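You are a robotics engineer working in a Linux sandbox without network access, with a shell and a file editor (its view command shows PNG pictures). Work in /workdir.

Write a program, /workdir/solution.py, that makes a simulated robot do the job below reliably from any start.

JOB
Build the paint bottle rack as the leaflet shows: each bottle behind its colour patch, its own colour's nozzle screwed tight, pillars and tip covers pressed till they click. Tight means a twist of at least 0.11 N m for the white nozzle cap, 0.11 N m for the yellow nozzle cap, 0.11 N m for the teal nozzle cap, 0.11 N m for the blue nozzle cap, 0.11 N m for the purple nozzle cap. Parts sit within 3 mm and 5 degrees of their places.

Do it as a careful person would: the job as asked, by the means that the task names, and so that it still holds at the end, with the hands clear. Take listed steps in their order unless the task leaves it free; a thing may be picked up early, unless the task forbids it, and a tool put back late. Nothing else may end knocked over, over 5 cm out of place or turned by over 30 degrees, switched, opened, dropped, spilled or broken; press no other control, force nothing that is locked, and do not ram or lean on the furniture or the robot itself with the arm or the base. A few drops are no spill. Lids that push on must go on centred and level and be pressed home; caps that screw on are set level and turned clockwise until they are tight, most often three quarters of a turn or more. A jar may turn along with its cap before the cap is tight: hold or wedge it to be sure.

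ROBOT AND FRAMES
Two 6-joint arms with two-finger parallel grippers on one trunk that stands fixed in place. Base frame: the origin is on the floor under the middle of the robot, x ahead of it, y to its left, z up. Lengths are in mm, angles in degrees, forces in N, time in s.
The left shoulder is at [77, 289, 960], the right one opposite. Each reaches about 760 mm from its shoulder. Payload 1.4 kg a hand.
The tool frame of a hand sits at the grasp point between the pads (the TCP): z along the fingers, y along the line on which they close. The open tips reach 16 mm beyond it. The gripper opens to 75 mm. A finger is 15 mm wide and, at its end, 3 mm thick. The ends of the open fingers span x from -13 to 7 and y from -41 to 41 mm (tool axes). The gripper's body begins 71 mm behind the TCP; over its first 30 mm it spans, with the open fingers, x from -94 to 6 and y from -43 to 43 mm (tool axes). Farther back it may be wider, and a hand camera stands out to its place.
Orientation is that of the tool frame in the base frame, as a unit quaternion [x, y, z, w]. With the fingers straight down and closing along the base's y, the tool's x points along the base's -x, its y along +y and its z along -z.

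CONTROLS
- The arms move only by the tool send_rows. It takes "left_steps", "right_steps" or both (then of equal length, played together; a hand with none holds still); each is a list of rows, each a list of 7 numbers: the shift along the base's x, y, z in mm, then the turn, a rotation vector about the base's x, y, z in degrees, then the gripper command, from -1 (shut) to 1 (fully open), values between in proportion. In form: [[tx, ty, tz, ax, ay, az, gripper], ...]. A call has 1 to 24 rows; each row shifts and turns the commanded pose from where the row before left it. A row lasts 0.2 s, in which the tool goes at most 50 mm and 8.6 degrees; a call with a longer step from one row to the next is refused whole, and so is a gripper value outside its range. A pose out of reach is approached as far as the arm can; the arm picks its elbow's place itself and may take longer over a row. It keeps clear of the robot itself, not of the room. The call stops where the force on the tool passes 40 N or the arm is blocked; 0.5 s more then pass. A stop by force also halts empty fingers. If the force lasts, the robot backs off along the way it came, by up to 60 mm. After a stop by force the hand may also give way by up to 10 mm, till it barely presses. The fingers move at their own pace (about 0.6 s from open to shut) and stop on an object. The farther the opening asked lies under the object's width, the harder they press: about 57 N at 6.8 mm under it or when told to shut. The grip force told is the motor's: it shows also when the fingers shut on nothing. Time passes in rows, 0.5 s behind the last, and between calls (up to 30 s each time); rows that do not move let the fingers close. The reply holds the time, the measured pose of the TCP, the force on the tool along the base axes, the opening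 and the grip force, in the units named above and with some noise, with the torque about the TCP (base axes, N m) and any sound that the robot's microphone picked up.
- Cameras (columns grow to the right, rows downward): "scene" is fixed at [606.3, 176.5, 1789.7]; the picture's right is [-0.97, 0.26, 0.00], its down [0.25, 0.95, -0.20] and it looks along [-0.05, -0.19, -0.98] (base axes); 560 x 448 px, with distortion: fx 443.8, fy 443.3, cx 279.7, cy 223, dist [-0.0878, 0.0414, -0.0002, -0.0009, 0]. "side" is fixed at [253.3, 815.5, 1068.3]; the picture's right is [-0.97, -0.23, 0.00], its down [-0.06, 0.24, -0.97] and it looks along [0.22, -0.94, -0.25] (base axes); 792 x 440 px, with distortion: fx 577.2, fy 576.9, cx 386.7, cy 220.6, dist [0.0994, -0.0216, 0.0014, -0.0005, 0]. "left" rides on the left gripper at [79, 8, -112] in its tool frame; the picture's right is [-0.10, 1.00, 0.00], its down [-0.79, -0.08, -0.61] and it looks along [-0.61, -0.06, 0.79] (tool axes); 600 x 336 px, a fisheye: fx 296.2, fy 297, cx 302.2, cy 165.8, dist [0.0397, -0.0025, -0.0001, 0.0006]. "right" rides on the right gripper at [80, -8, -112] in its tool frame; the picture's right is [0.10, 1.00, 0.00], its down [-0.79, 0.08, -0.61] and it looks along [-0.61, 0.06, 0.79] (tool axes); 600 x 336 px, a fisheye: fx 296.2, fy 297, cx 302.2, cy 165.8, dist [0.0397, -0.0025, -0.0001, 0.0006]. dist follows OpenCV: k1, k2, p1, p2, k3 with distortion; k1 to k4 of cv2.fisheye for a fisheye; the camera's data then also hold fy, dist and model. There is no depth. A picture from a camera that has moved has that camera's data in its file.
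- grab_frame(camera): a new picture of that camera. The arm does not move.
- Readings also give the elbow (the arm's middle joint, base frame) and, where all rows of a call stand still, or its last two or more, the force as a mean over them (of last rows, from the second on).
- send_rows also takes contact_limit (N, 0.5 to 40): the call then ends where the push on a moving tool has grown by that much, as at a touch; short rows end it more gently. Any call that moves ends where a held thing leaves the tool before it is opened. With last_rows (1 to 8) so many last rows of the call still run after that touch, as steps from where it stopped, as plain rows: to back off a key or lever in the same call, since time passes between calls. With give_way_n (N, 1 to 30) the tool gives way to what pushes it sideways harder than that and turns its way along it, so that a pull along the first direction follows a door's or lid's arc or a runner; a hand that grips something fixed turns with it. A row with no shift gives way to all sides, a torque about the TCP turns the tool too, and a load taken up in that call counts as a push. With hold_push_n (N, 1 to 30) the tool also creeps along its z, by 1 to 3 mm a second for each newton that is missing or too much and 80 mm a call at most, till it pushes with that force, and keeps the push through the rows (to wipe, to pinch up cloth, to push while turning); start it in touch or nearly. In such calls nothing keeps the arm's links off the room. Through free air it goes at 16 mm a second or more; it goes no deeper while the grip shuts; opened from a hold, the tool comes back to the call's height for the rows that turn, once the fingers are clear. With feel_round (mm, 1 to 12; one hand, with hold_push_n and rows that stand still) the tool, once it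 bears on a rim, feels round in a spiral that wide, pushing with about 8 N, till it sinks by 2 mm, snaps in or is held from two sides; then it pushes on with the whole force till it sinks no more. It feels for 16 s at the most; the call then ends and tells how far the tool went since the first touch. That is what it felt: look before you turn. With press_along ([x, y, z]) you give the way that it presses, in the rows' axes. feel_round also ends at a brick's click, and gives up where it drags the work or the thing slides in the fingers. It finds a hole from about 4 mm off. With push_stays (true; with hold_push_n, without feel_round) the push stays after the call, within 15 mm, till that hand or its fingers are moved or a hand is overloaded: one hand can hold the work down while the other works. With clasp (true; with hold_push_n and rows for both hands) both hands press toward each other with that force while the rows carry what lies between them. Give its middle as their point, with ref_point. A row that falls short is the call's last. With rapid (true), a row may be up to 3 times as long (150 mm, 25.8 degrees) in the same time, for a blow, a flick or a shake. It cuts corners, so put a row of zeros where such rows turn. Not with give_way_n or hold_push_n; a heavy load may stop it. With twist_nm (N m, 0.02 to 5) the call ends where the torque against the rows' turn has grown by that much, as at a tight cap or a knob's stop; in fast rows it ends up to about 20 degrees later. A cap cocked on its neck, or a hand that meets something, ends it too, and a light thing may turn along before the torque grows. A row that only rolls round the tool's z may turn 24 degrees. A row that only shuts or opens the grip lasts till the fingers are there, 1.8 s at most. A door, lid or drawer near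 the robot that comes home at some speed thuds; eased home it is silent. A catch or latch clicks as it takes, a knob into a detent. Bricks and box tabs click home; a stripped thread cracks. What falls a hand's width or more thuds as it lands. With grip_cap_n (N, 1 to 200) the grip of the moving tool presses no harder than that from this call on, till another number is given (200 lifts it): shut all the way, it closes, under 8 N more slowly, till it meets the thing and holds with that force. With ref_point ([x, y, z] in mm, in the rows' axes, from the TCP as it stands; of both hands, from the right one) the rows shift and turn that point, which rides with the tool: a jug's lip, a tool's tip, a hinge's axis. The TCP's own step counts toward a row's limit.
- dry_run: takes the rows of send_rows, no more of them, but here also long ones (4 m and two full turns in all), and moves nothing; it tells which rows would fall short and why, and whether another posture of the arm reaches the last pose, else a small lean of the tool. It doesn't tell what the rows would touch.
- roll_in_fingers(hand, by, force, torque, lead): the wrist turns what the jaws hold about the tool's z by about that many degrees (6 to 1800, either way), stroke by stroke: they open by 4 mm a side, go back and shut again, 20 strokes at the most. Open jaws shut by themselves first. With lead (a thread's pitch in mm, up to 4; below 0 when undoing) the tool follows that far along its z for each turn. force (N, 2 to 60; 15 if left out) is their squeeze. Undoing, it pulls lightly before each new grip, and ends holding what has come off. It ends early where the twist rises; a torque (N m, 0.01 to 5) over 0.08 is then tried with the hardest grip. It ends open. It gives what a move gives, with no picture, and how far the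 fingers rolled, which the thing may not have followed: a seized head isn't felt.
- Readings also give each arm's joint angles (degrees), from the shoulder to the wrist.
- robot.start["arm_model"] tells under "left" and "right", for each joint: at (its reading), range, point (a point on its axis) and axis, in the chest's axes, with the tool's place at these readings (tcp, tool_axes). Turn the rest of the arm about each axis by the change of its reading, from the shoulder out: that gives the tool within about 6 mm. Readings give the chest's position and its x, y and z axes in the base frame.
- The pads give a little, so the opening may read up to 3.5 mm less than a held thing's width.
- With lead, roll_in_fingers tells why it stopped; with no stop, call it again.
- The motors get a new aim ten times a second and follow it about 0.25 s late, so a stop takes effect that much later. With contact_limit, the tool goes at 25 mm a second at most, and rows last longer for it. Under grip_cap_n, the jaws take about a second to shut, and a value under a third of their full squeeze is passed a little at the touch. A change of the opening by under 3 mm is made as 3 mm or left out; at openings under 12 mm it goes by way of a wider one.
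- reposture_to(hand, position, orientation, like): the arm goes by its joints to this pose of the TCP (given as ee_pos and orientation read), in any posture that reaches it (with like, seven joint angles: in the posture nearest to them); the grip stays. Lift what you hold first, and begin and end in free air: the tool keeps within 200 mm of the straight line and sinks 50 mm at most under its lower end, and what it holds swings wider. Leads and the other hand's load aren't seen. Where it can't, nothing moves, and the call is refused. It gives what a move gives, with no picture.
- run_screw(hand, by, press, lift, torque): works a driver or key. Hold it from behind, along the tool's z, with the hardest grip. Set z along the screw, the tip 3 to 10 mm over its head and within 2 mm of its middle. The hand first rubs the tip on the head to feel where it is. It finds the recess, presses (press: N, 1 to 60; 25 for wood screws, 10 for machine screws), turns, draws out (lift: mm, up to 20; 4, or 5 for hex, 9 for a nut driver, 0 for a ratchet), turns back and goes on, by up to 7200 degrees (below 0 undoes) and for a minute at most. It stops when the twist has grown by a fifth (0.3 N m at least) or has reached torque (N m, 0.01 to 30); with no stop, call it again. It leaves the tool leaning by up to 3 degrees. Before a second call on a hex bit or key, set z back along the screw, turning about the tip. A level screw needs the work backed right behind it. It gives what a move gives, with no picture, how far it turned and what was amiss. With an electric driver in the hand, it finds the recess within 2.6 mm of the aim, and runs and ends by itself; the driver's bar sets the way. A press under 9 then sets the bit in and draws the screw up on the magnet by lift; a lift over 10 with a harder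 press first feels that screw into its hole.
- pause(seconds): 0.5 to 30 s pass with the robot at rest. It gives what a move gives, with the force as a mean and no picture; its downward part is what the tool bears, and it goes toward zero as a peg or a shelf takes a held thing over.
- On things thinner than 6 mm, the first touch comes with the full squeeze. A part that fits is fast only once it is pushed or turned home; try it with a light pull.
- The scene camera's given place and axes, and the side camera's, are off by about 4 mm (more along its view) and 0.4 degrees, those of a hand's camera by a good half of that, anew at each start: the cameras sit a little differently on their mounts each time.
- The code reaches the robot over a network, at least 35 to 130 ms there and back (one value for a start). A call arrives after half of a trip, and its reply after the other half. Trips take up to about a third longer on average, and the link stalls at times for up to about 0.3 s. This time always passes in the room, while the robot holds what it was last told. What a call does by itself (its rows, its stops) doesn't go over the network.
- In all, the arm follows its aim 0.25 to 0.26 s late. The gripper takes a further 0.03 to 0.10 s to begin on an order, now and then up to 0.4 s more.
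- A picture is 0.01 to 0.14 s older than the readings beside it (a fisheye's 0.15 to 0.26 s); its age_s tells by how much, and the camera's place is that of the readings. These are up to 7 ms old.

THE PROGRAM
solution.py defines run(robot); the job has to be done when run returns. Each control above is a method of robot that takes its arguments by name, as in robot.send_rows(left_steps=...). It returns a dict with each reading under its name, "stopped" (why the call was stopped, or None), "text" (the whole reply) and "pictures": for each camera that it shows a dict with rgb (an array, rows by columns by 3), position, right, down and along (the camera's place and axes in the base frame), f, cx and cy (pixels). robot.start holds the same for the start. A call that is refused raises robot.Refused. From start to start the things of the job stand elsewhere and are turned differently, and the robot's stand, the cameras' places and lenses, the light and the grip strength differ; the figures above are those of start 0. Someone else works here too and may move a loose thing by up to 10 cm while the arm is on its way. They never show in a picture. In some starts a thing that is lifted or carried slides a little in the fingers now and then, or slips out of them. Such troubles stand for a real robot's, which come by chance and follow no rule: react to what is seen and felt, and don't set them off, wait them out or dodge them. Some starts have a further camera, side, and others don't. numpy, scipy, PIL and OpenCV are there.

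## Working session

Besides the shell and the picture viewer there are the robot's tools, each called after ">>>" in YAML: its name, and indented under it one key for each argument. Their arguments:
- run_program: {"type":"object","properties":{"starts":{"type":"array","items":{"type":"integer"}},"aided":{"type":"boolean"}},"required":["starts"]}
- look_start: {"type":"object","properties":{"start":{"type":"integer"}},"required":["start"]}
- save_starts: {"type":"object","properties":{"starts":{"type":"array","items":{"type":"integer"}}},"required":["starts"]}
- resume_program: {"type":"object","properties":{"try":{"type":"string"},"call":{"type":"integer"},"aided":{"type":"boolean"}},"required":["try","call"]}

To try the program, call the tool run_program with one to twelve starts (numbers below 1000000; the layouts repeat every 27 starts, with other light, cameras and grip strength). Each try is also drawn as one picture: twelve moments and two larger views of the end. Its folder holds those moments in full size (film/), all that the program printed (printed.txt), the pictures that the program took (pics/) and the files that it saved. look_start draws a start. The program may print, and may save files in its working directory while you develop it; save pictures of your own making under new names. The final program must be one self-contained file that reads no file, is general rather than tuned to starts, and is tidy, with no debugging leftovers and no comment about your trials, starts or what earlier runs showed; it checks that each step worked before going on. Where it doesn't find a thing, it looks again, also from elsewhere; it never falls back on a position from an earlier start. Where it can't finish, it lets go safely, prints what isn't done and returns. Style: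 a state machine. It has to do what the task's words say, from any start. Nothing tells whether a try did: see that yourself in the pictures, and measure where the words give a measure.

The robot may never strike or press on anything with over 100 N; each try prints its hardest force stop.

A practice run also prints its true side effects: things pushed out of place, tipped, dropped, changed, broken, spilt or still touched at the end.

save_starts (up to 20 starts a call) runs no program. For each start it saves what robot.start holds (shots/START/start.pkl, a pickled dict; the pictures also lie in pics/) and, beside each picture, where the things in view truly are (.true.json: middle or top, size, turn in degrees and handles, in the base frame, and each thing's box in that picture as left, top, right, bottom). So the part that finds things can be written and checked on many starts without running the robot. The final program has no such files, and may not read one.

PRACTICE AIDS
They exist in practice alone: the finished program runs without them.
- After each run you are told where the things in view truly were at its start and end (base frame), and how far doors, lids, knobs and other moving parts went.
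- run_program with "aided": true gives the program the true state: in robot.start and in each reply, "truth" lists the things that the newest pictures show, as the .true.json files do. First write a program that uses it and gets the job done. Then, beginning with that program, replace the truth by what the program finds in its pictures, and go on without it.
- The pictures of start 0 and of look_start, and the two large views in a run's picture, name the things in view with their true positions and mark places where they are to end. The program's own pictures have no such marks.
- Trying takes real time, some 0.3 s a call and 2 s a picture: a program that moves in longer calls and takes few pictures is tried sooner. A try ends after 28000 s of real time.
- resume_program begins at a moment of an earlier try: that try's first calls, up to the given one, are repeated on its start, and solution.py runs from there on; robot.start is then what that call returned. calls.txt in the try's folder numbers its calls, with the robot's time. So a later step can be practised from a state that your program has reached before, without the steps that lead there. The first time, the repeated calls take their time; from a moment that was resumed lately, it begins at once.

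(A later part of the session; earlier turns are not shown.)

```bash
cd /workdir; ls; ls dev dev/src; wc -l dev/src/*.py dev/*.py; cat solution.py
```

```text
dev
pics
runs
shots
solution.py
start0
dev:
__pycache__
a1.py
a2.py
a3.py
a4.py
a5.py
a6.py
a7.py
a8.py
b1.py
b2.py
b3.py
b4.py
b5.py
b6.py
b7.py
b8.py
ba.pkl
ba.py
calib.pkl
cam.py
exp.py
explore.py
explore2.py
kin.py
montage.py
obs.pkl
src
v
views.pkl
vis.py

dev/src:
a_geometry.py
b_kinematics.py
c_arm.py
d_shapes.py
e_parts.py
f_sight.py
   95 dev/src/a_geometry.py
  124 dev/src/b_kinematics.py
  163 dev/src/c_arm.py
   82 dev/src/d_shapes.py
  145 dev/src/e_parts.py
  114 dev/src/f_sight.py
   19 dev/a1.py
    9 dev/a2.py
   46 dev/a3.py
   45 dev/a4.py
   10 dev/a5.py
   46 dev/a6.py
   19 dev/a7.py
   19 dev/a8.py
   21 dev/b1.py
   24 dev/b2.py
   12 dev/b3.py
   21 dev/b4.py
   13 dev/b5.py
   34 dev/b6.py
   12 dev/b7.py
   40 dev/b8.py
  113 dev/ba.py
   37 dev/cam.py
   52 dev/exp.py
   28 dev/explore.py
   33 dev/explore2.py
   47 dev/kin.py
   12 dev/montage.py
   49 dev/vis.py
 1484 total
exec(open('/workdir/dev/exp.py').read())
def run(robot):
  A,B=arms(robot,0);a=A['left'];ps=pillar_shape()
  for foot,st,az,lean in(([470,59,720.],[18,161,0],0,45),([499,143,720.],[-18,161,0],5,45)):
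    N='rack pillar';foot=np.array(foot);a.seen=Pose()
    S=tsolids(a.reply['truth'],B,foot+[0,0,27])
    R=hand_rotation(-5,lean)
    g=Pose(foot+[0,0,28]-R@[0,0,4],R)
    print('gap',hgap(a,[g.shifted([0,0,h]) for h in (0,20,40,60,100)],40,S))
    jmove(a,g.shifted([0,0,150]))
    a.set_opening(40)
    a.move(g.shifted([0,0,50]),rest=2);v=look(a);see_base(a,v,B,S[1:])
    f=Fit([(v,ps,[])],lambda x:[v.pose.inv()@Pose(foot+[x[0],x[1],.4])],[4,4]);print('pillar',f.x,f.support);foot=foot+[*f.x,.4];g=g.shifted([*f.x,0])
    a.move(g,step=8);show(a,'at',g,N)
    a.set_opening(0);show(a,'shut',g,N)
    H=a.pose.inv()@Pose(foot);print('H',H.p);H.p[1]=0
    a.move(g.shifted([0,0,90]))
    stud=B(st);top=stud+[0,0,11.5]
    def at(p): 
        R=hand_rotation(az,lean);return Pose(p-R@H.p,R)
    a.move(at(stud+[0,0,70]));a.move(at(stud+[0,0,20]),step=8,rest=2);H0=H
    def see(tag):
        v=look(a);f=see_held(a,v,ps,H0);b=see_base(a,v,B,S[1:]+[s.at(a.pose@f.H) for s in ps.solids]);save(v,tag)
        print('   see',tag,f.x,'%.2f %.2f'%(f.support,b.support),b.x,'foot',a.pose(f.H.p)-stud,'axis',np.degrees((a.pose.R@f.H.R)[:2,2]));return f.H
    def rel(tag,dq=False): show(a,tag+' foot %s'%(a.pose(H.p)-stud).round(1),None,N,dq)
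    for off in ([0,0],[-1.5,0],[1.5,0],[0,1.5],[0,-1.5],[-3,0],[0,0]) if az==0 else ([0,0],):
        H=see('hover');t0=a.reply['time_s']
        ok=a.line_up(H.p,top+[*off,0]);rel('lined %s %s %.1f'%(off,ok,a.reply['time_s']-t0))
        H=see('lined');a.line_up(H.p,top+[*off,0])
        a.lower(H.p,top+[*off,0],6);rel('  low',True);see('low')
        a.move(a.pose.shifted([0,0,20-(a.pose(H.p)-stud)[2]]),step=8,rest=2);rel('  up')
    H=see('hover');a.line_up(H.p,top);a.lower(H.p,top,6);rel('  low')
    for F in (3,6,9,12,15,18,21,24,27):
        stop=a.press(a.pose.shifted(stud-a.pose(H.p)) if F==3 else goal,H.p,F,rest=2)
        if F==3: goal=at(stud)
        rel('F %d'%F,True)
        if stop or extra(a.reply): break
    a.relax();rel('relax');see('in')
    a.set_opening(32);a.move(a.pose.shifted([-20,0,50]));show(a,'away',None,N);a.move(a.pose.shifted([0,0,100]))
```

```bash
cd /workdir/dev/src; cat a_geometry.py b_kinematics.py c_arm.py
```

```text
import itertools

import cv2
import numpy as np
from scipy.optimize import least_squares
from scipy.spatial.transform import Rotation

UP = np.array([0.0, 0.0, 1.0])


def unit(v):
    v = np.asarray(v, float)
    return v / (np.linalg.norm(v, axis=-1, keepdims=True) + 1e-12)


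def turn(w):
    """Rotation matrix of a rotation vector in degrees."""
    return Rotation.from_rotvec(np.asarray(w, float), degrees=True).as_matrix()


def turn_of(R):
    return Rotation.from_matrix(R).as_rotvec(degrees=True)


def about(axis, angle):
    """Rotation matrices about coordinate axis 0, 1 or 2, for any array of angles."""
    a = np.radians(angle)
    c, s = np.cos(a), np.sin(a)
    i, j = (axis + 1) % 3, (axis + 2) % 3
    R = np.zeros(np.shape(a) + (3, 3))
    R[..., axis, axis] = 1
    R[..., i, i] = R[..., j, j] = c
    R[..., j, i], R[..., i, j] = s, -s
    return R


def heading(v):
    return np.degrees(np.arctan2(v[..., 1], v[..., 0]))


def toward(azimuth):
    return about(2, azimuth)[:, 0]


def wrap(angle, period=360.0):
    return (angle + period / 2) % period - period / 2


def angle_between(a, b):
    return float(np.degrees(np.arccos(np.clip(unit(a) @ unit(b), -1, 1))))


def swing(a, b):
    """The smallest rotation that takes direction a to direction b."""
    return turn(unit(np.cross(a, b)) * angle_between(a, b))


class Pose:
    """A rigid placement, or an array of them: position p and rotation R."""

    def __init__(self, p=(0, 0, 0), R=None):
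        self.p = np.array(p, float)
        self.R = np.eye(3) if R is None else np.array(R, float)

    def __matmul__(self, other):
        return Pose(self.p + (self.R @ other.p[..., None])[..., 0], self.R @ other.R)

    def __call__(self, points):
        p = self.p if self.p.ndim == 1 else self.p[..., None, :]
        return np.asarray(points, float) @ np.swapaxes(self.R, -1, -2) + p

    def __getitem__(self, index):
        return Pose(self.p[index], self.R[index])

    def inv(self):
        back = np.swapaxes(self.R, -1, -2)
        return Pose(-(back @ self.p[..., None])[..., 0], back)

    def shifted(self, d):
        return Pose(self.p + d, self.R)

    def turned(self, R, centre):
        return Pose(centre + R @ (self.p - centre), R @ self.R)

    def nudged(self, x):
        return Pose(self.p + x[:3], turn(x[3:6]) @ self.R)

    def to(self, other):
        """The nudge that leads to the other pose."""
        return np.r_[other.p - self.p, turn_of(other.R @ self.R.T)]


def spin(angle):
    """Poses turned about the upright axis."""
    return Pose(np.zeros(np.shape(angle) + (3,)), about(2, angle))
SIDE = {"left": 1.0, "right": -1.0}
JOINT_RANGE = np.array([[-148, 173], [-88, 118], [21, 175], [-88, 88], [2, 178], [-118, 118]], float)
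LINKS = np.array([[20, 0, 0], [0, 0, 264], [245, 0, 60], [74, 0, 0], [0, 0, 0], [166.3, 0, -44]], float)
LINK_MASS = np.array([0, 1.4, 1.0, 0.45, 0.4, 0.7])
LINK_CENTRE = np.array([[0, 0, 0], [0, 0, 132], [122, 0, 30], [37, 0, 0], [30, 0, 0], [90, 0, 0]], float)
FLANGE = np.array([[0, 0, 1], [0, 1, 0], [-1, 0, 0]], float)
STIFFNESS = np.array([1.4, 1.4, 1.4, 0.175, 0.175, 0.175])


def hand_rotation(azimuth, lean, roll=0.0):
    """Fingers leaning from straight down toward the azimuth, the camera on the lower side."""
    return about(2, azimuth) @ about(1, 90 - lean) @ about(0, roll) @ FLANGE


def shoulder(hand):
    return np.array([60.0, 300.0 * SIDE[hand], 960.0])


def chain(hand, q):
    """Origins, frames and axes of the six joints and the tool's place, for any array of joint vectors."""
    s = SIDE[hand]
    q = np.asarray(q, float)
    p = np.broadcast_to(shoulder(hand), q.shape[:-1] + (3,))
    R = np.eye(3)
    origins, frames, axes = [], [], []
    for j, (axis, sign, zero) in enumerate(((2, -s, 0), (1, 1, 0), (1, 1, 90), (1, 1, 0), (2, s, 90), (0, -s, 0))):
        R = R @ about(axis, sign * (q[..., j] - zero))
        origins.append(p)
        frames.append(R)
        axes.append(sign * R[..., axis])
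        p = p + R @ LINKS[j]
    return np.stack(origins, -2), np.stack(frames, -3), np.stack(axes, -2), p, R @ FLANGE


def forward(hand, q):
    return Pose(*chain(hand, q)[3:])


def jacobian(hand, q, point=None):
    """Shift (mm) and turn (degrees) at the point for one degree of each joint."""
    origins, _, axes, tcp, _ = chain(hand, q)
    arms = (tcp if point is None else point) - origins
    return np.vstack([np.cross(axes, arms).T * np.pi / 180, axes.T])


def gravity_torque(hand, q):
    origins, frames, axes, _, _ = chain(hand, q)
    centres = origins + np.einsum("...jab,jb->...ja", frames, LINK_CENTRE)
    mass = LINK_MASS[::-1].cumsum()[::-1]
    moment = np.flip(np.flip(centres * LINK_MASS[:, None], -2).cumsum(-2), -2) - origins * mass[:, None]
    return (axes * np.cross(moment, -0.00981 * UP)).sum(-1)


def inverse(hand, pose):
    """Joint angles for any array of tool poses; the elbow reads below its range where the arm is too short."""
    s = SIDE[hand]
    wrist = pose.p - 44 * pose.R[..., 0] - 166.3 * pose.R[..., 2] - shoulder(hand)
    azimuth = heading(wrist)
    local = about(2, -azimuth) @ pose.R
    yaw = np.degrees(np.arcsin(np.clip(local[..., 1, 2], -1, 1)))
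    pitch = wrap(np.degrees(np.arctan2(-local[..., 2, 2], local[..., 0, 2])) - 90) + 90
    roll = np.degrees(np.arctan2(-local[..., 1, 0], local[..., 1, 1]))
    out = np.hypot(wrist[..., 0], wrist[..., 1]) - 20 - 74 * np.cos(np.radians(pitch))
    up = wrist[..., 2] + 74 * np.sin(np.radians(pitch))
    upper, fore = 264.0, np.hypot(245, 60)
    bend = np.arccos(np.clip((out * out + up * up - upper * upper - fore * fore) / (2 * upper * fore), -1, 1))
    q1 = np.degrees(np.arctan2(out, up) - np.arctan2(fore * np.sin(bend), upper + fore * np.cos(bend)))
    q2 = np.degrees(bend + np.arctan2(60, 245))
    return np.stack([-s * azimuth, q1, q2, pitch - q1 - q2 + 90, 90 + s * yaw, s * roll], -1)


def joint_margin(q):
    return np.minimum(q - JOINT_RANGE[:, 0], JOINT_RANGE[:, 1] - q).min(-1)


def read_joints(reply, hand):
    """Joint angles refined with the finer readings of the tool's pose."""
    q = np.array(reply[hand + "_joint angles"], float)[[0, 1, 3, 4, 5, 6]]
    tool = forward(hand, q)
    R = Rotation.from_quat(reply[hand + "_orientation"]).as_matrix()
    weight = np.array([20.0] * 3 + [20.0] * 3)
    miss = np.r_[reply[hand + "_ee_pos"] - tool.p, turn_of(R @ tool.R.T)] * weight
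    A = np.vstack([jacobian(hand, q) * weight[:, None], 30 * np.eye(6)])
    return q + np.linalg.lstsq(A, np.r_[miss, np.zeros(6)], rcond=None)[0]


class ArmModel:
    """Where the tool and its camera truly are for given joint readings.

    Parameters, six each: shift and turn of the arm's foot, zero errors of the joints,
    shift and turn of the camera on its mount, sag under gravity, and play in the gears.
    """

    PRIOR = np.r_[np.zeros(18), 0, 0.05, 0.05, 0.4, 0.4, 0, 0.1, 0.06, 0.04, 0.04, 0.05, 0.05]
    SPREAD = np.r_[[12] * 3, [2] * 3, 1, [3] * 5, [1.5] * 3, [0.3] * 3,
                   0.01, 0.04, 0.04, 0.1, 0.15, 0.01, [0.03] * 6]

    def __init__(self, hand):
        s = SIDE[hand]
        self.hand = hand
        self.x = self.PRIOR.copy()
        view = np.array([[-0.0975 * s, -0.7873, -0.6089], [0.9953, -0.077 * s, -0.0597 * s], [0, -0.6118, 0.791]])
        self.nominal_mount = Pose([79.5, 7.7 * s, -112.4], Rotation.from_matrix(view).as_matrix())

    def tools(self, q, play=0.0, x=None):
        x = self.x if x is None else x
        bent = q + x[6:12] + x[18:24] * gravity_torque(self.hand, q) + x[24:30] * play
        _, _, _, p, R = chain(self.hand, bent)
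        foot, origin = turn(x[3:6]), shoulder(self.hand)
        return (p - origin) @ foot.T + origin + x[:3], foot @ R

    def tool(self, q, play=0.0):
        return Pose(*self.tools(q, play))

    def mount(self, x=None):
        return self.nominal_mount.nudged((self.x if x is None else x)[12:18])

    def joints(self, pose, play=0.0):
        """Joint readings at which the tool truly has this pose."""
        x, origin = self.x, shoulder(self.hand)
        foot = turn(x[3:6])
        bent = inverse(self.hand, Pose((pose.p - origin - x[:3]) @ foot + origin, foot.T @ pose.R))
        q = bent - x[6:12] - x[24:30] * play
        return q - x[18:24] * gravity_torque(self.hand, q)
class Trouble(Exception):
    """A step did not work out; the state that called it decides what to do next."""


class Arm:
    """Moves one arm along true poses, allowing for the friction in its soft joints."""

    def __init__(self, robot, hand):
        self.robot, self.hand = robot, hand
        self.model = ArmModel(hand)
        self.reply = robot.start
        self.q = read_joints(self.reply, hand)
        self.command = self.q.copy()
        self.lead = {1: np.array([0.17, 0.9, 0.7, 0.65, 0.6, 0.6]), -1: -np.array([0.17, 1.2, 0.8, 0.6, 0.6, 0.6])}
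        self.play = np.zeros(6)
        self.seen = Pose()
        self.weight = 0.0
        self.grip = 1.0
        self.heard = ""

    @property
    def pose(self):
        """The tool's pose by the model, corrected by what was last seen nearby."""
        return self.seen @ self.model.tool(self.q, self.play)

    @property
    def opening(self):
        return self.reply[self.hand + "_grip_width"]

    def joints(self, pose):
        return self.model.joints(self.seen.inv() @ pose, self.play)

    def take(self, reply):
        before, self.reply = self.q, reply
        self.q = read_joints(reply, self.hand)
        self.play = np.where(abs(self.q - before) > 0.3, np.sign(before - self.q), self.play)
        self.heard += " ".join(line for line in reply["text"].splitlines() if "sound" in line or "heard" in line)
        return reply

    def rows(self, rows, **options):
        for i in range(0, len(rows), 24):
            reply = self.take(self.robot.send_rows(**{self.hand + "_steps": rows[i:i + 24]}, **options))
            if reply["stopped"]:
                break
        return reply

    def still(self, count):
        return [[0.0] * 6 + [self.grip]] * count

    def rows_for(self, commands):
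        rows, last = [], self.command
        for q in np.clip(commands, JOINT_RANGE[:, 0] + 0.5, JOINT_RANGE[:, 1] - 0.5):
            for parts in itertools.count(1):
                poses = forward(self.hand, np.linspace(last, q, parts + 1))
                steps = np.array([poses[i].to(poses[i + 1]) for i in range(parts)])
                if (np.linalg.norm(steps.reshape(-1, 2, 3), axis=2) < [48, 8.4]).all():
                    break
            rows += [step + [self.grip] for step in steps.tolist()]
            last = q
        self.command = last
        return rows

    def drive(self, commands, rest=1, **options):
        """Send joint commands, one to a row; tells why they were stopped, if they were."""
        stopped = self.rows(self.rows_for(commands) + self.still(rest), **options)["stopped"]
        if stopped:
            print("STOP", stopped)
            self.resync()
        return stopped

    def resync(self):
        """Put the command where the arm stands."""
        tool = forward(self.hand, self.q)
        self.command = self.q.copy()
        self.take(self.robot.reposture_to(hand=self.hand, position=tool.p.tolist(),
                                          orientation=Rotation.from_matrix(tool.R).as_quat().tolist()))

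    def spring(self, q, force, point=(0, 0, 0), twist=0.0):
        """How far the command has to lie beyond the joints for a force at a point of the tool and a twist about the upright."""
        J = jacobian(self.hand, q, forward(self.hand, q)(point))
        return (np.degrees(J[:3].T @ force) / 1000 + J[5] * twist) / STIFFNESS

    def aim(self, q, way):
        """The command that brings each joint to q from the given way; way 0 leaves it at rest."""
        up, down = self.lead[1], self.lead[-1]
        return q + (up + down) / 2 + way * (up - down) / 2 + self.spring(q, self.weight * UP)

    def relax(self):
        self.drive([self.aim(self.q, 0)], rest=0)

    def follow(self, path, rest=1, learn=True, **options):
        """Go along joint readings, one to a row."""
        commands, start, anchor, way = [], self.q, self.q, np.zeros(6)
        for q in path:
            moving = abs(q - anchor) > 0.12
            way, anchor = np.where(moving, np.sign(q - anchor), way), np.where(moving, q, anchor)
            commands.append(self.aim(q, way))
        stopped = self.drive(commands, rest, **options)
        if learn and rest and not stopped:
            for j in np.nonzero(way * (self.q - start) > 1)[0]:
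                self.lead[int(way[j])][j] += 0.3 * np.clip(path[-1][j] - self.q[j], -0.6, 0.6)
        return stopped

    def line(self, start, goal, step=25.0, twist=6.0):
        """Joint readings along a straight line of the tool."""
        way = start.to(goal)
        count = 1 + int(max(np.linalg.norm(way[:3]) / step, np.linalg.norm(way[3:]) / twist))
        return np.array([self.joints(start.nudged(way * (i + 1) / count)) for i in range(count)])

    def move(self, goal, step=25.0, **options):
        path = self.line(self.pose, goal, step)
        if joint_margin(path).min() < 1:
            raise Trouble("out of reach")
        return self.follow(path, **options)

    def trim(self, wanted, joints, tolerance, tries=8):
        """Inch the given joints till wanted() asks for no more than the tolerance of each."""
        extra, last = np.zeros(6), np.zeros(6)
        for _ in range(tries):
            need, way = np.zeros(6), np.zeros(6)
            need[joints] = wanted()
            way[joints] = np.sign(need[joints]) * (abs(need[joints]) > tolerance)
            if not way.any():
                return True
            extra = np.where(way == last, extra, 0)
            before = self.q
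            self.drive([self.aim(self.q + abs(way) * need + way * extra, way)], rest=1)
            extra, last = np.where(way * (self.q - before) < 0.08, extra + 0.15, 0), way
        return False

    def arc_to(self, point, target):
        """Turns of the shoulder, wrist pitch and wrist yaw that bring a point of the tool to the target, and their leverage."""
        J = jacobian(self.hand, self.q, forward(self.hand, self.q)(point))[:3, [1, 3, 4]]
        J = self.pose.R @ forward(self.hand, self.q).R.T @ J
        return np.linalg.solve(J, target - self.pose(point)), J

    def line_up(self, point, target, tolerance=0.45):
        """Bring a point of the tool onto the arc along which the shoulder alone lowers it to the target."""
        _, J = self.arc_to(point, target)
        sideways = np.linalg.norm(J[:2, 1:] - np.outer(J[:2, 0], J[2, 1:] / J[2, 0]), axis=0)

        def wanted():
            turns, _ = self.arc_to(point, target)
            return turns + [6 / J[2, 0], 0, 0]

        return self.trim(wanted, [1, 3, 4], np.r_[-3.5 / J[2, 0], tolerance / sideways])

    def lower(self, point, target, beyond):
        """Lower a point of the tool with the shoulder alone, to the target and some way beyond."""
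        turns, J = self.arc_to(point, target)
        shoulder_only = np.eye(6)[1]
        angles = np.linspace(0, turns[0] - beyond / J[2, 0], 6)[1:]
        return self.drive([self.aim(self.q + a * shoulder_only, shoulder_only) for a in angles], rest=1)

    def press(self, goal, point, force, rows=3, rest=1):
        """Aim at the goal and push down on a point of the tool with this force, without leaning the hand."""
        q = self.joints(goal)
        push = 1.07 * self.spring(q, -force * UP, point)
        return self.drive(np.linspace(self.command, self.aim(q, np.tanh(push) / 2) + push, rows + 1)[1:], rest)

    def set_opening(self, width, force=None, rows=1):
        self.grip = float(np.clip(width / 37.5 - 1, -1, 1))
        return self.rows(self.still(rows), **({} if force is None else {"grip_cap_n": force}))
```

```bash
cd /workdir/dev/src; cat d_shapes.py e_parts.py f_sight.py
```

```text
TABLE = 720.0
FINGER = np.array([  # z, x of the sloping edge, thickness
    [16, -4, 3], [12, -8, 3.5], [8, -12, 4.5], [4, -15.5, 5.5], [0, -19, 6.5], [-6, -25, 8], [-13, -33, 10],
    [-21, -43, 12.5], [-30, -55, 16], [-41, -70, 20], [-54, -92, 26], [-62, -92, 26]], float)
FINGER_EDGE = 6.5


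class Solid:
    """A box or an upright cylinder, by its centre and half sizes."""

    def __init__(self, pose, half, is_round=False):
        self.pose, self.half, self.is_round = pose, np.array(half, float), is_round

    def at(self, pose):
        return Solid(pose @ self.pose, self.half, self.is_round)

    def distance(self, points):
        local = abs((points - self.pose.p) @ self.pose.R)
        if self.is_round:
            local[..., 0], local[..., 1] = np.hypot(local[..., 0], local[..., 1]), -1e3
        d = local - self.half
        return np.sqrt((np.maximum(d, 0) ** 2).sum(-1)) + np.minimum(d.max(-1), 0)

    def hides(self, points, eye, margin):
        """Which points lie behind the solid, grown by the margin, as seen from the eye."""
        start = (points - self.pose.p) @ self.pose.R
        way = (eye - points) @ self.pose.R + 1e-9
        half = self.half + margin
        low, high = np.sort([(-half - start) / way, (half - start) / way], axis=0)
        enter, leave = low.max(-1), high.min(-1)
        if self.is_round:
            a, b = (way[:, :2] ** 2).sum(1), (way[:, :2] * start[:, :2]).sum(1)
            root = np.sqrt(np.maximum(b * b - a * ((start[:, :2] ** 2).sum(1) - half[0] ** 2), 0))
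            enter, leave = np.maximum(enter, (-b - root) / a), np.minimum(leave, (-b + root) / a)
        return (leave > np.maximum(enter, 0)) & (enter < 1)


def box(x0, x1, y0, y1, z0, z1):
    return Solid(Pose([(x0 + x1) / 2, (y0 + y1) / 2, (z0 + z1) / 2]), [(x1 - x0) / 2, (y1 - y0) / 2, (z1 - z0) / 2])


def cylinder(radius, z0, z1, x=0.0, y=0.0):
    return Solid(Pose([x, y, (z0 + z1) / 2]), [radius, radius, (z1 - z0) / 2], True)


def finger_balls(opening):
    """Points (x, y, z, radius) on both fingers, in tool axes."""
    balls = []
    for z, back, thick in FINGER:
        for x in np.linspace(back, FINGER_EDGE, 3 if z > 6 else 4 if z > -25 else 6):
            balls += [[x, s * (opening / 2 + t), z, 0] for s in (-1, 1) for t in (0, thick)]
    return np.array(balls)


def body_balls(hand):
    """Balls that fill the gripper's body, its motors and its camera, in tool axes."""
    y = 8.3 * SIDE[hand]
    balls = [[x, v, -74.5, 13] for x in np.linspace(-84, -4, 6) for v in np.linspace(-33, 33, 5)]
    balls += [[-44, 0, z, 31] for z in (-100, -125, -150, -172)] + [[-83, 0, -97, 18]]
    balls += [[x, y / 2, -124, 8] for x in range(-10, 80, 11)] + [[86.2, y, -121.1, 12]]
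    balls += [[86.2 + dx, y + dy, -121.1 + dz, 2] for dy in (-11, 11) for dx, dz in ((15, 2), (-15, -2), (2, -15), (-2, 15))]
    return np.array(balls, float)


def link_balls(hand, q):
    """Balls round the wrist motors and the forearm, in the base frame."""
    origins, frames, _, _, _ = chain(hand, q)
    elbow, pitch, yaw = origins[..., 2, :], origins[..., 3, :], origins[..., 4, :]
    centres = [yaw + 70 * frames[..., 3, :, 2], pitch + 30 * frames[..., 3, :, 2]]
    centres += [pitch + t * (elbow - pitch) for t in (0, 0.2, 0.4, 0.6, 0.8, 1)]
    return np.stack(centres, -2), np.array([40, 45] + [48] * 6, float)


def gaps(points, radii, solids, limit=30.0):
    """Smallest gap to the solids for each set of balls (points: sets by balls by 3)."""
    gap = np.full(len(points), limit)
    for solid in solids:
        reach = abs(solid.pose.R) @ solid.half + limit
        near = (abs(points - solid.pose.p) < reach + radii[:, None]).all(-1)
        sets, balls = np.nonzero(near)
        np.minimum.at(gap, sets, solid.distance(points[sets, balls]) - radii[balls])
    return gap
COLOURS = ("white", "yellow", "teal", "blue", "purple")
PAINT = {"white": (200, 200, 200), "yellow": (195, 165, 30), "teal": (25, 145, 155), "blue": (45, 90, 175),
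         "purple": (95, 65, 160), "dark": (55, 55, 62)}
ANY, SKIP = np.zeros(3), np.full(3, np.nan)
LIGHTER = unit([1, 1, 1])
X, Y = np.eye(3)[:2]

BASE_TOP = 743.0
SLOTS = dict(zip(COLOURS, (120.0, 60.0, 0.0, -60.0, -120.0)))
STUDS = [np.array([x, y, 0.0]) for x in (18, -18) for y in (161, -161)]
PATCH_X = -42.4
PILLAR_BODY = 42.0
DECK_THICK = 8.0


def leaving(colour):
    """The step in colour on leaving a part of this colour for a light background."""
    step = np.array([200, 195, 185]) - PAINT[colour]
    return ANY if colour == "white" else unit(step - 0.8 * step.mean())


class Shape:
    """The edges that a thing shows and the room that it takes, in its own frame.

    A ridge is a row of: point, direction, the normals of the faces on both sides, the way across,
    rounding, and the colour steps expected where it is an outline and where both faces show.
    A flank is a row of: point on an upright axis, radius, slope and the expected colour step.
    """

    def __init__(self, solids):
        self.solids = solids
        self.ridges, self.flanks = np.zeros((0, 22)), np.zeros((0, 8))

    def add_ridges(self, points, along, face, other, across, rounding=0.0, outline=SKIP, crease=SKIP):
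        columns = [np.broadcast_to(c, points.shape) for c in (points, along, face, other, across, outline, crease)]
        self.ridges = np.vstack([self.ridges, np.hstack(columns + [np.full((len(points), 1), rounding)])])

    def add_line(self, a, b, spacing, *faces, **steps):
        a, b = np.array(a, float), np.array(b, float)
        count = max(2, int(np.linalg.norm(b - a) / spacing))
        self.add_ridges(a + np.outer((np.arange(count) + 0.5) / count, b - a), unit(b - a), *faces, **steps)

    def add_rectangle(self, centre, half, spacing, wall=1, face=UP, trim=1.0, **steps):
        """A level outline: of a block (wall 1), of a hole (wall -1) or of a print (wall 0)."""
        for out, along in ((X, Y), (-X, Y), (Y, X), (-Y, X)):
            middle, end = centre + out * np.r_[half, 0], along * (np.r_[half, 0] - trim)
            self.add_line(middle - end, middle + end, spacing, face, wall * out if wall else face, (wall or 1) * out, **steps)
        return self

    def add_circle(self, centre, radius, face, other, **steps):
        """Faces are given as (outward, upward) normals."""
        frames = about(2, np.arange(0, 360, 360 / int(10 + 2 * radius)))
        face, other = (frames @ unit([f[0], 0, f[1]]) for f in (face, other))
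        self.add_ridges(centre + radius * frames[:, :, 0], frames[:, :, 1], face, other, other - face, **steps)

    def add_turned(self, profile, step, centre=np.zeros(3), standing=False):
        """A body of revolution from (radius, height) points, bottom first."""
        points = np.array([(0, profile[0][1])] + list(profile) + [(0, profile[-1][1])], float)
        runs = np.diff(points, axis=0)
        normals = unit(runs[:, ::-1] * [1, -1])
        for i, (radius, z) in enumerate(points[1:-1]):
            if runs[i, 0] * runs[i + 1, 1] - runs[i, 1] * runs[i + 1, 0] > 0 and not (standing and i == 0 and step is SKIP):
                self.add_circle(centre + z * UP, radius, normals[i], normals[i + 1], outline=step)
        for start, run in zip(points, runs):
            count = int(round(run[1] / 2))
            for t in (np.arange(count) + 0.5) / max(count, 1):
                radius, z = start + t * run
                self.flanks = np.vstack([self.flanks, np.r_[centre + z * UP, radius, -run[0] / run[1], step]])
        return self

    def edges(self, eye):
        """Points, directions, outward ways and colour steps of the edges that show from the eye."""
        point, along, face, other, across, outline, crease, rounding = np.split(self.ridges, range(3, 22, 3), 1)
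        sight = unit(eye - point)
        front, other_front = (face * sight).sum(1) > 0.02, (other * sight).sum(1) > 0.02
        normal = unit(np.cross(along, sight))
        is_outline = (front != other_front)[:, None]
        normal *= np.sign((normal * np.where(is_outline, face + other, across)).sum(1, keepdims=True))
        step = np.where(is_outline, outline, crease)
        rows = [np.hstack([point + rounding * normal, along, normal, step])[(front | other_front) & ~np.isnan(step[:, 0])]]
        centre, radius, slope, step = np.split(self.flanks, (3, 4, 5), 1)
        sight = eye - centre
        cosine = (radius - slope * sight[:, 2:]) / (np.hypot(sight[:, :1], sight[:, 1:2]) + 1e-6)
        level = unit(sight * [1, 1, 0])
        for side in (-1, 1):
            out = cosine * level + side * np.sqrt(np.maximum(1 - cosine ** 2, 0)) * np.cross(UP, level)
            rows.append(np.hstack([centre + radius * out, unit(UP - slope * out), out, step])[abs(cosine[:, 0]) < 0.98])
        rows = np.vstack(rows)
        for solid in self.solids:
            rows = rows[~solid.hides(rows[:, :3], eye, -0.3)]
        return np.split(rows, (3, 6, 9), 1)


def base_shape(g=(-55.3, 40.0, 177.65, 2.1, -42.85, 8.4, 26.07, 3.88, 9.93, 11.7, 2.48, 60.08, 0.15, -0.2)):
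    front, back, end, rounding = g[:4]
    shape = Shape([box(front, back, -end, end, TABLE - BASE_TOP, 0)] + [cylinder(3.6, 0, 10, *s[:2]) for s in STUDS])
    shape.solids[0].half -= 0.6
    shape.add_rectangle([(front + back) / 2, 0, -rounding], [(back - front) / 2 - rounding, end - rounding], 5,
                        rounding=rounding, outline=ANY)
    for colour in COLOURS[1:]:
        shape.add_rectangle([g[4], SLOTS[colour] * g[11] / 60 + g[12], g[13]], g[5:7], 3.5, wall=0, crease=leaving(colour))
    for stud in STUDS:
        shape.add_turned([(g[7], 0), (g[7], g[8]), (g[10], g[9])], ANY, stud)
    return shape


def deck_shape(g=(28.85, 174.1, 21.35, 4.6, 18, 161)):
    bars = [box(-29, 29, y + 21.3, y + 38.7, 0, DECK_THICK) for y in (-120, -60, 0, 60)]
    rails = [box(x - 3.85, x + 3.85, -174, 174, 0, DECK_THICK) for x in (-25.15, 25.15)]
    shape = Shape(bars + rails + [box(-29, 29, y - 16.35, y + 16.35, 0, DECK_THICK) for y in (-157.65, 157.65)])
    top = DECK_THICK * UP
    shape.add_rectangle(top, g[:2], 6, outline=unit([-0.5, 0, 1]), crease=-LIGHTER)
    for y in SLOTS.values():
        shape.add_rectangle(top + y * Y, [g[2], g[2]], 6, wall=-1, trim=2, crease=-LIGHTER)
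    for stud in STUDS:
        shape.add_circle(top + np.sign(stud) * [g[4], g[5], 0], g[3], (0, 1), (-1, 0), crease=-LIGHTER)
    return shape


def pillar_shape(g=(8.85, PILLAR_BODY, 3.92, 51.85, 2.05, 53.8)):
    shape = Shape([cylinder(g[0], 0, g[1]), cylinder(g[2], g[1], g[5] - 1.5)])
    return shape.add_turned([(g[0], 0), (g[0], g[1]), (g[2], g[1]), (g[2], g[3]), (g[4], g[5])], LIGHTER)


def cap_shape(colour, g=(15.3, 16.1, 14, 17.9, 5.7, 3.27, 30.3, 2.8, 39.7, 1.2, 42.5)):
    shape = Shape([cylinder(g[0], 0, g[1] + 0.5), cylinder(3, g[1], g[8] + 1)])
    return shape.add_turned([(g[0], 0), (g[0], g[1]), (g[2], g[3]), (g[4], g[3]), (g[5], g[6]), (g[7], g[8]), (g[9], g[10])],
                            leaving(colour))


def cover_shape(colour, g=(6.7, 17.3, 4.6, 19.2)):
    return Shape([cylinder(g[0], 0, g[1] + 0.5)]).add_turned([(g[0], 0), (g[0], g[1]), (g[2], g[3])], leaving(colour))


def bottle_shape(colour, g=(20, 4, 76, 86, 12.3, 96, 109, 1.0)):
    half, rounding, band, shoulder = g[:4]
    shape = Shape([box(-half + 1.2, half - 1.2, -half + 1.2, half - 1.2, 0, shoulder + 3), cylinder(g[4], 0, g[6])])
    for a, b in ((X, Y), (Y, -X), (-X, -Y), (-Y, X)):
        corner = (half - rounding) * (a + b)
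        shape.add_line(corner + 3 * UP, corner + shoulder * UP, 4, a, b, b - a, rounding=rounding, outline=ANY)
        if colour != "white":
            for z, way in ((band, UP), (g[7], -UP)):
                middle, end = half * a + z * UP, (half - rounding - 1) * b
                shape.add_line(middle - end, middle + end, 3, a, a, way, crease=leaving(colour))
    return shape.add_turned([(g[4], g[5]), (g[4], g[6])], ANY)
class View:
    """A picture of a hand's camera, with the arm's readings and the part that the hand leaves free."""

    def __init__(self, picture, model, play, opening):
        self.rgb = np.ascontiguousarray(picture["rgb"])
        self.focal = np.array([picture["f"], picture["fy"]])
        self.centre = np.array([picture["cx"], picture["cy"]])
        self.bend = np.r_[picture["dist"][::-1], 1.0]
        axes = np.array([picture["right"], picture["down"], picture["along"]]).T
        read = Pose(picture["position"], Rotation.from_matrix(axes).as_matrix())
        self.q = inverse(model.hand, read @ model.nominal_mount.inv())
        self.model, self.play, self.opening = model, play, opening
        self.correction = Pose()
        self.room = self.room_beside_hand()

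    @property
    def pose(self):
        return self.model.tool(self.q, self.play) @ self.model.mount() @ self.correction

    def pixels(self, local):
        across = np.hypot(local[..., :1], local[..., 1:2]) + 1e-9
        angle = np.arctan2(across, local[..., 2:])
        return local[..., :2] / across * angle * np.polyval(self.bend, angle ** 2) * self.focal + self.centre

    def project(self, points):
        return self.pixels(self.pose.inv()(points))

    def on_level(self, pixels, z):
        """Where the rays of these pixels meet a level plane."""
        flat = (np.asarray(pixels, float) - self.centre) / self.focal
        bent = angle = np.linalg.norm(flat, axis=-1, keepdims=True) + 1e-9
        for _ in range(5):
            angle = bent / np.polyval(self.bend, angle ** 2)
        pose = self.pose
        rays = np.concatenate([flat / bent * np.sin(angle), np.cos(angle)], -1) @ pose.R.T
        return pose.p + rays * (z - pose.p[2]) / np.minimum(rays[..., 2:], -1e-3)

    def room_beside_hand(self):
        """For each pixel, how far it is from the hand and from the picture's border."""
        free = np.pad(np.ones(np.array(self.rgb.shape[:2]) - 2, np.uint8), 1)
        to_camera = self.model.mount().inv()
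        hulls = [[[x, y, z] for x in (-94, 9) for y in np.linspace(-46, 46, 7) for z in (-62, -88)]]
        for side, pair in itertools.product((-1, 1), zip(FINGER, np.vstack([FINGER[1:], [-88, -92, 26]]))):
            hulls.append([[x, side * (self.opening / 2 + y), z] for z, back, thick in pair
                          for x in (back, FINGER_EDGE) for y in (0, thick)])
        for hull in hulls:
            cv2.fillConvexPoly(free, cv2.convexHull(self.pixels(to_camera(hull)).round().astype(np.int32)), 0)
        return cv2.distanceTransform(free, cv2.DIST_L2, 3)

    def sample(self, image, pixels):
        pixels = pixels.astype(np.float32)
        return cv2.remap(image, pixels[..., 0], pixels[..., 1], cv2.INTER_LINEAR)

    def find_edges(self, shape, local, reach, solids):
        """Look across each expected edge of a shape (placed in the camera's frame) for the true one."""
        eye = local.inv().p
        points, along, out, steps = shape.edges(eye)
        at = self.pixels(local(points))
        keep = self.sample(self.room, at[None])[0] > 3 if len(at) else np.zeros(0, bool)
        pose = self.pose
        for solid in solids:
            keep[keep] = ~solid.hides((pose @ local)(points[keep]), pose.p, 1.0)
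        points, along, out, steps, at = (a[keep] for a in (points, along, out, steps, at))
        if not len(points):
            return points, at, at, 0
        tangent = unit(self.pixels(local(points + 0.2 * along)) - at)
        normal = tangent[:, ::-1] * [-1, 1]
        normal *= np.sign(((self.pixels(local(points + 0.2 * out)) - at) * normal).sum(1, keepdims=True))
        offsets = np.arange(-reach - 1.5, reach + 1.6, 0.5)
        grid = at[:, None] + offsets[:, None] * normal[:, None]
        image = self.rgb.astype(np.float32)
        profile = sum(self.sample(image, grid + t * tangent[:, None]) for t in (-1, 0, 1)) / 3
        slope = profile[:, 4:] + profile[:, 3:-1] - profile[:, 1:-3] - profile[:, :-4]
        strength = np.where(steps.any(1)[:, None], np.einsum("nkc,nc->nk", slope, steps), np.linalg.norm(slope, axis=2))
        before, peak, after = strength[:, :-2], strength[:, 1:-1], strength[:, 2:]
        offsets = offsets[3:-3]
        valid = (peak >= before) & (peak >= after) & (peak > 18) & (self.sample(self.room, grid[:, 3:-3]) > 2.5)
        best = (valid * np.sqrt(abs(peak)) * np.exp(-0.5 * (offsets / reach) ** 2)).argmax(1)
        index = np.arange(len(points)), best
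        shift = offsets[best] + 0.25 * (before - after)[index] / ((before + after - 2 * peak)[index] - 1e-6)
        found = valid[index]
        return points[found], (at + shift[:, None] * normal)[found], normal[found], len(points)


class Fit:
    """Adjusts numbers until shapes lie on their edges in pictures.

    sights holds (view, shape, solids that may hide it); place(x) gives each shape's pose in its camera's frame.
    """

    def __init__(self, sights, place, spread, reaches=(5, 3, 2, 1.5), start=None):
        spread = np.asarray(spread, float)
        self.x = np.zeros(len(spread)) if start is None else np.array(start, float)
        for reach in reaches:
            found = [view.find_edges(shape, local, reach, solids)
                     for (view, shape, solids), local in zip(sights, place(self.x))]

            def misses(x):
                return np.concatenate([((view.pixels(local(points)) - at) * normal).sum(1)
                                       for (view, _, _), local, (points, at, normal, _) in zip(sights, place(x), found)])

            miss = misses(self.x)
            slope = np.stack([(misses(self.x + 0.01 * e) - miss) / 0.01 for e in np.eye(len(spread))], 1)
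            change = np.zeros(len(spread))
            for scale in np.geomspace(reach / 1.5, reach / 4, 5):
                weight = 4 / (1 + ((miss + slope @ change) / scale) ** 2)
                self.information = slope.T @ (weight[:, None] * slope)
                change = -np.linalg.solve(self.information + np.diag(spread ** -2), slope.T @ (weight * miss) + self.x / spread ** 2)
            self.x = self.x + change
        self.found, self.miss = found, misses(self.x)
        self.expected = sum(f[3] for f in found)
        self.count = int((abs(self.miss) < 0.8).sum())
        self.support = self.count / max(self.expected, 1)
        self.doubt = np.sqrt(np.diag(np.linalg.inv(self.information + np.diag(spread ** -2))))
```

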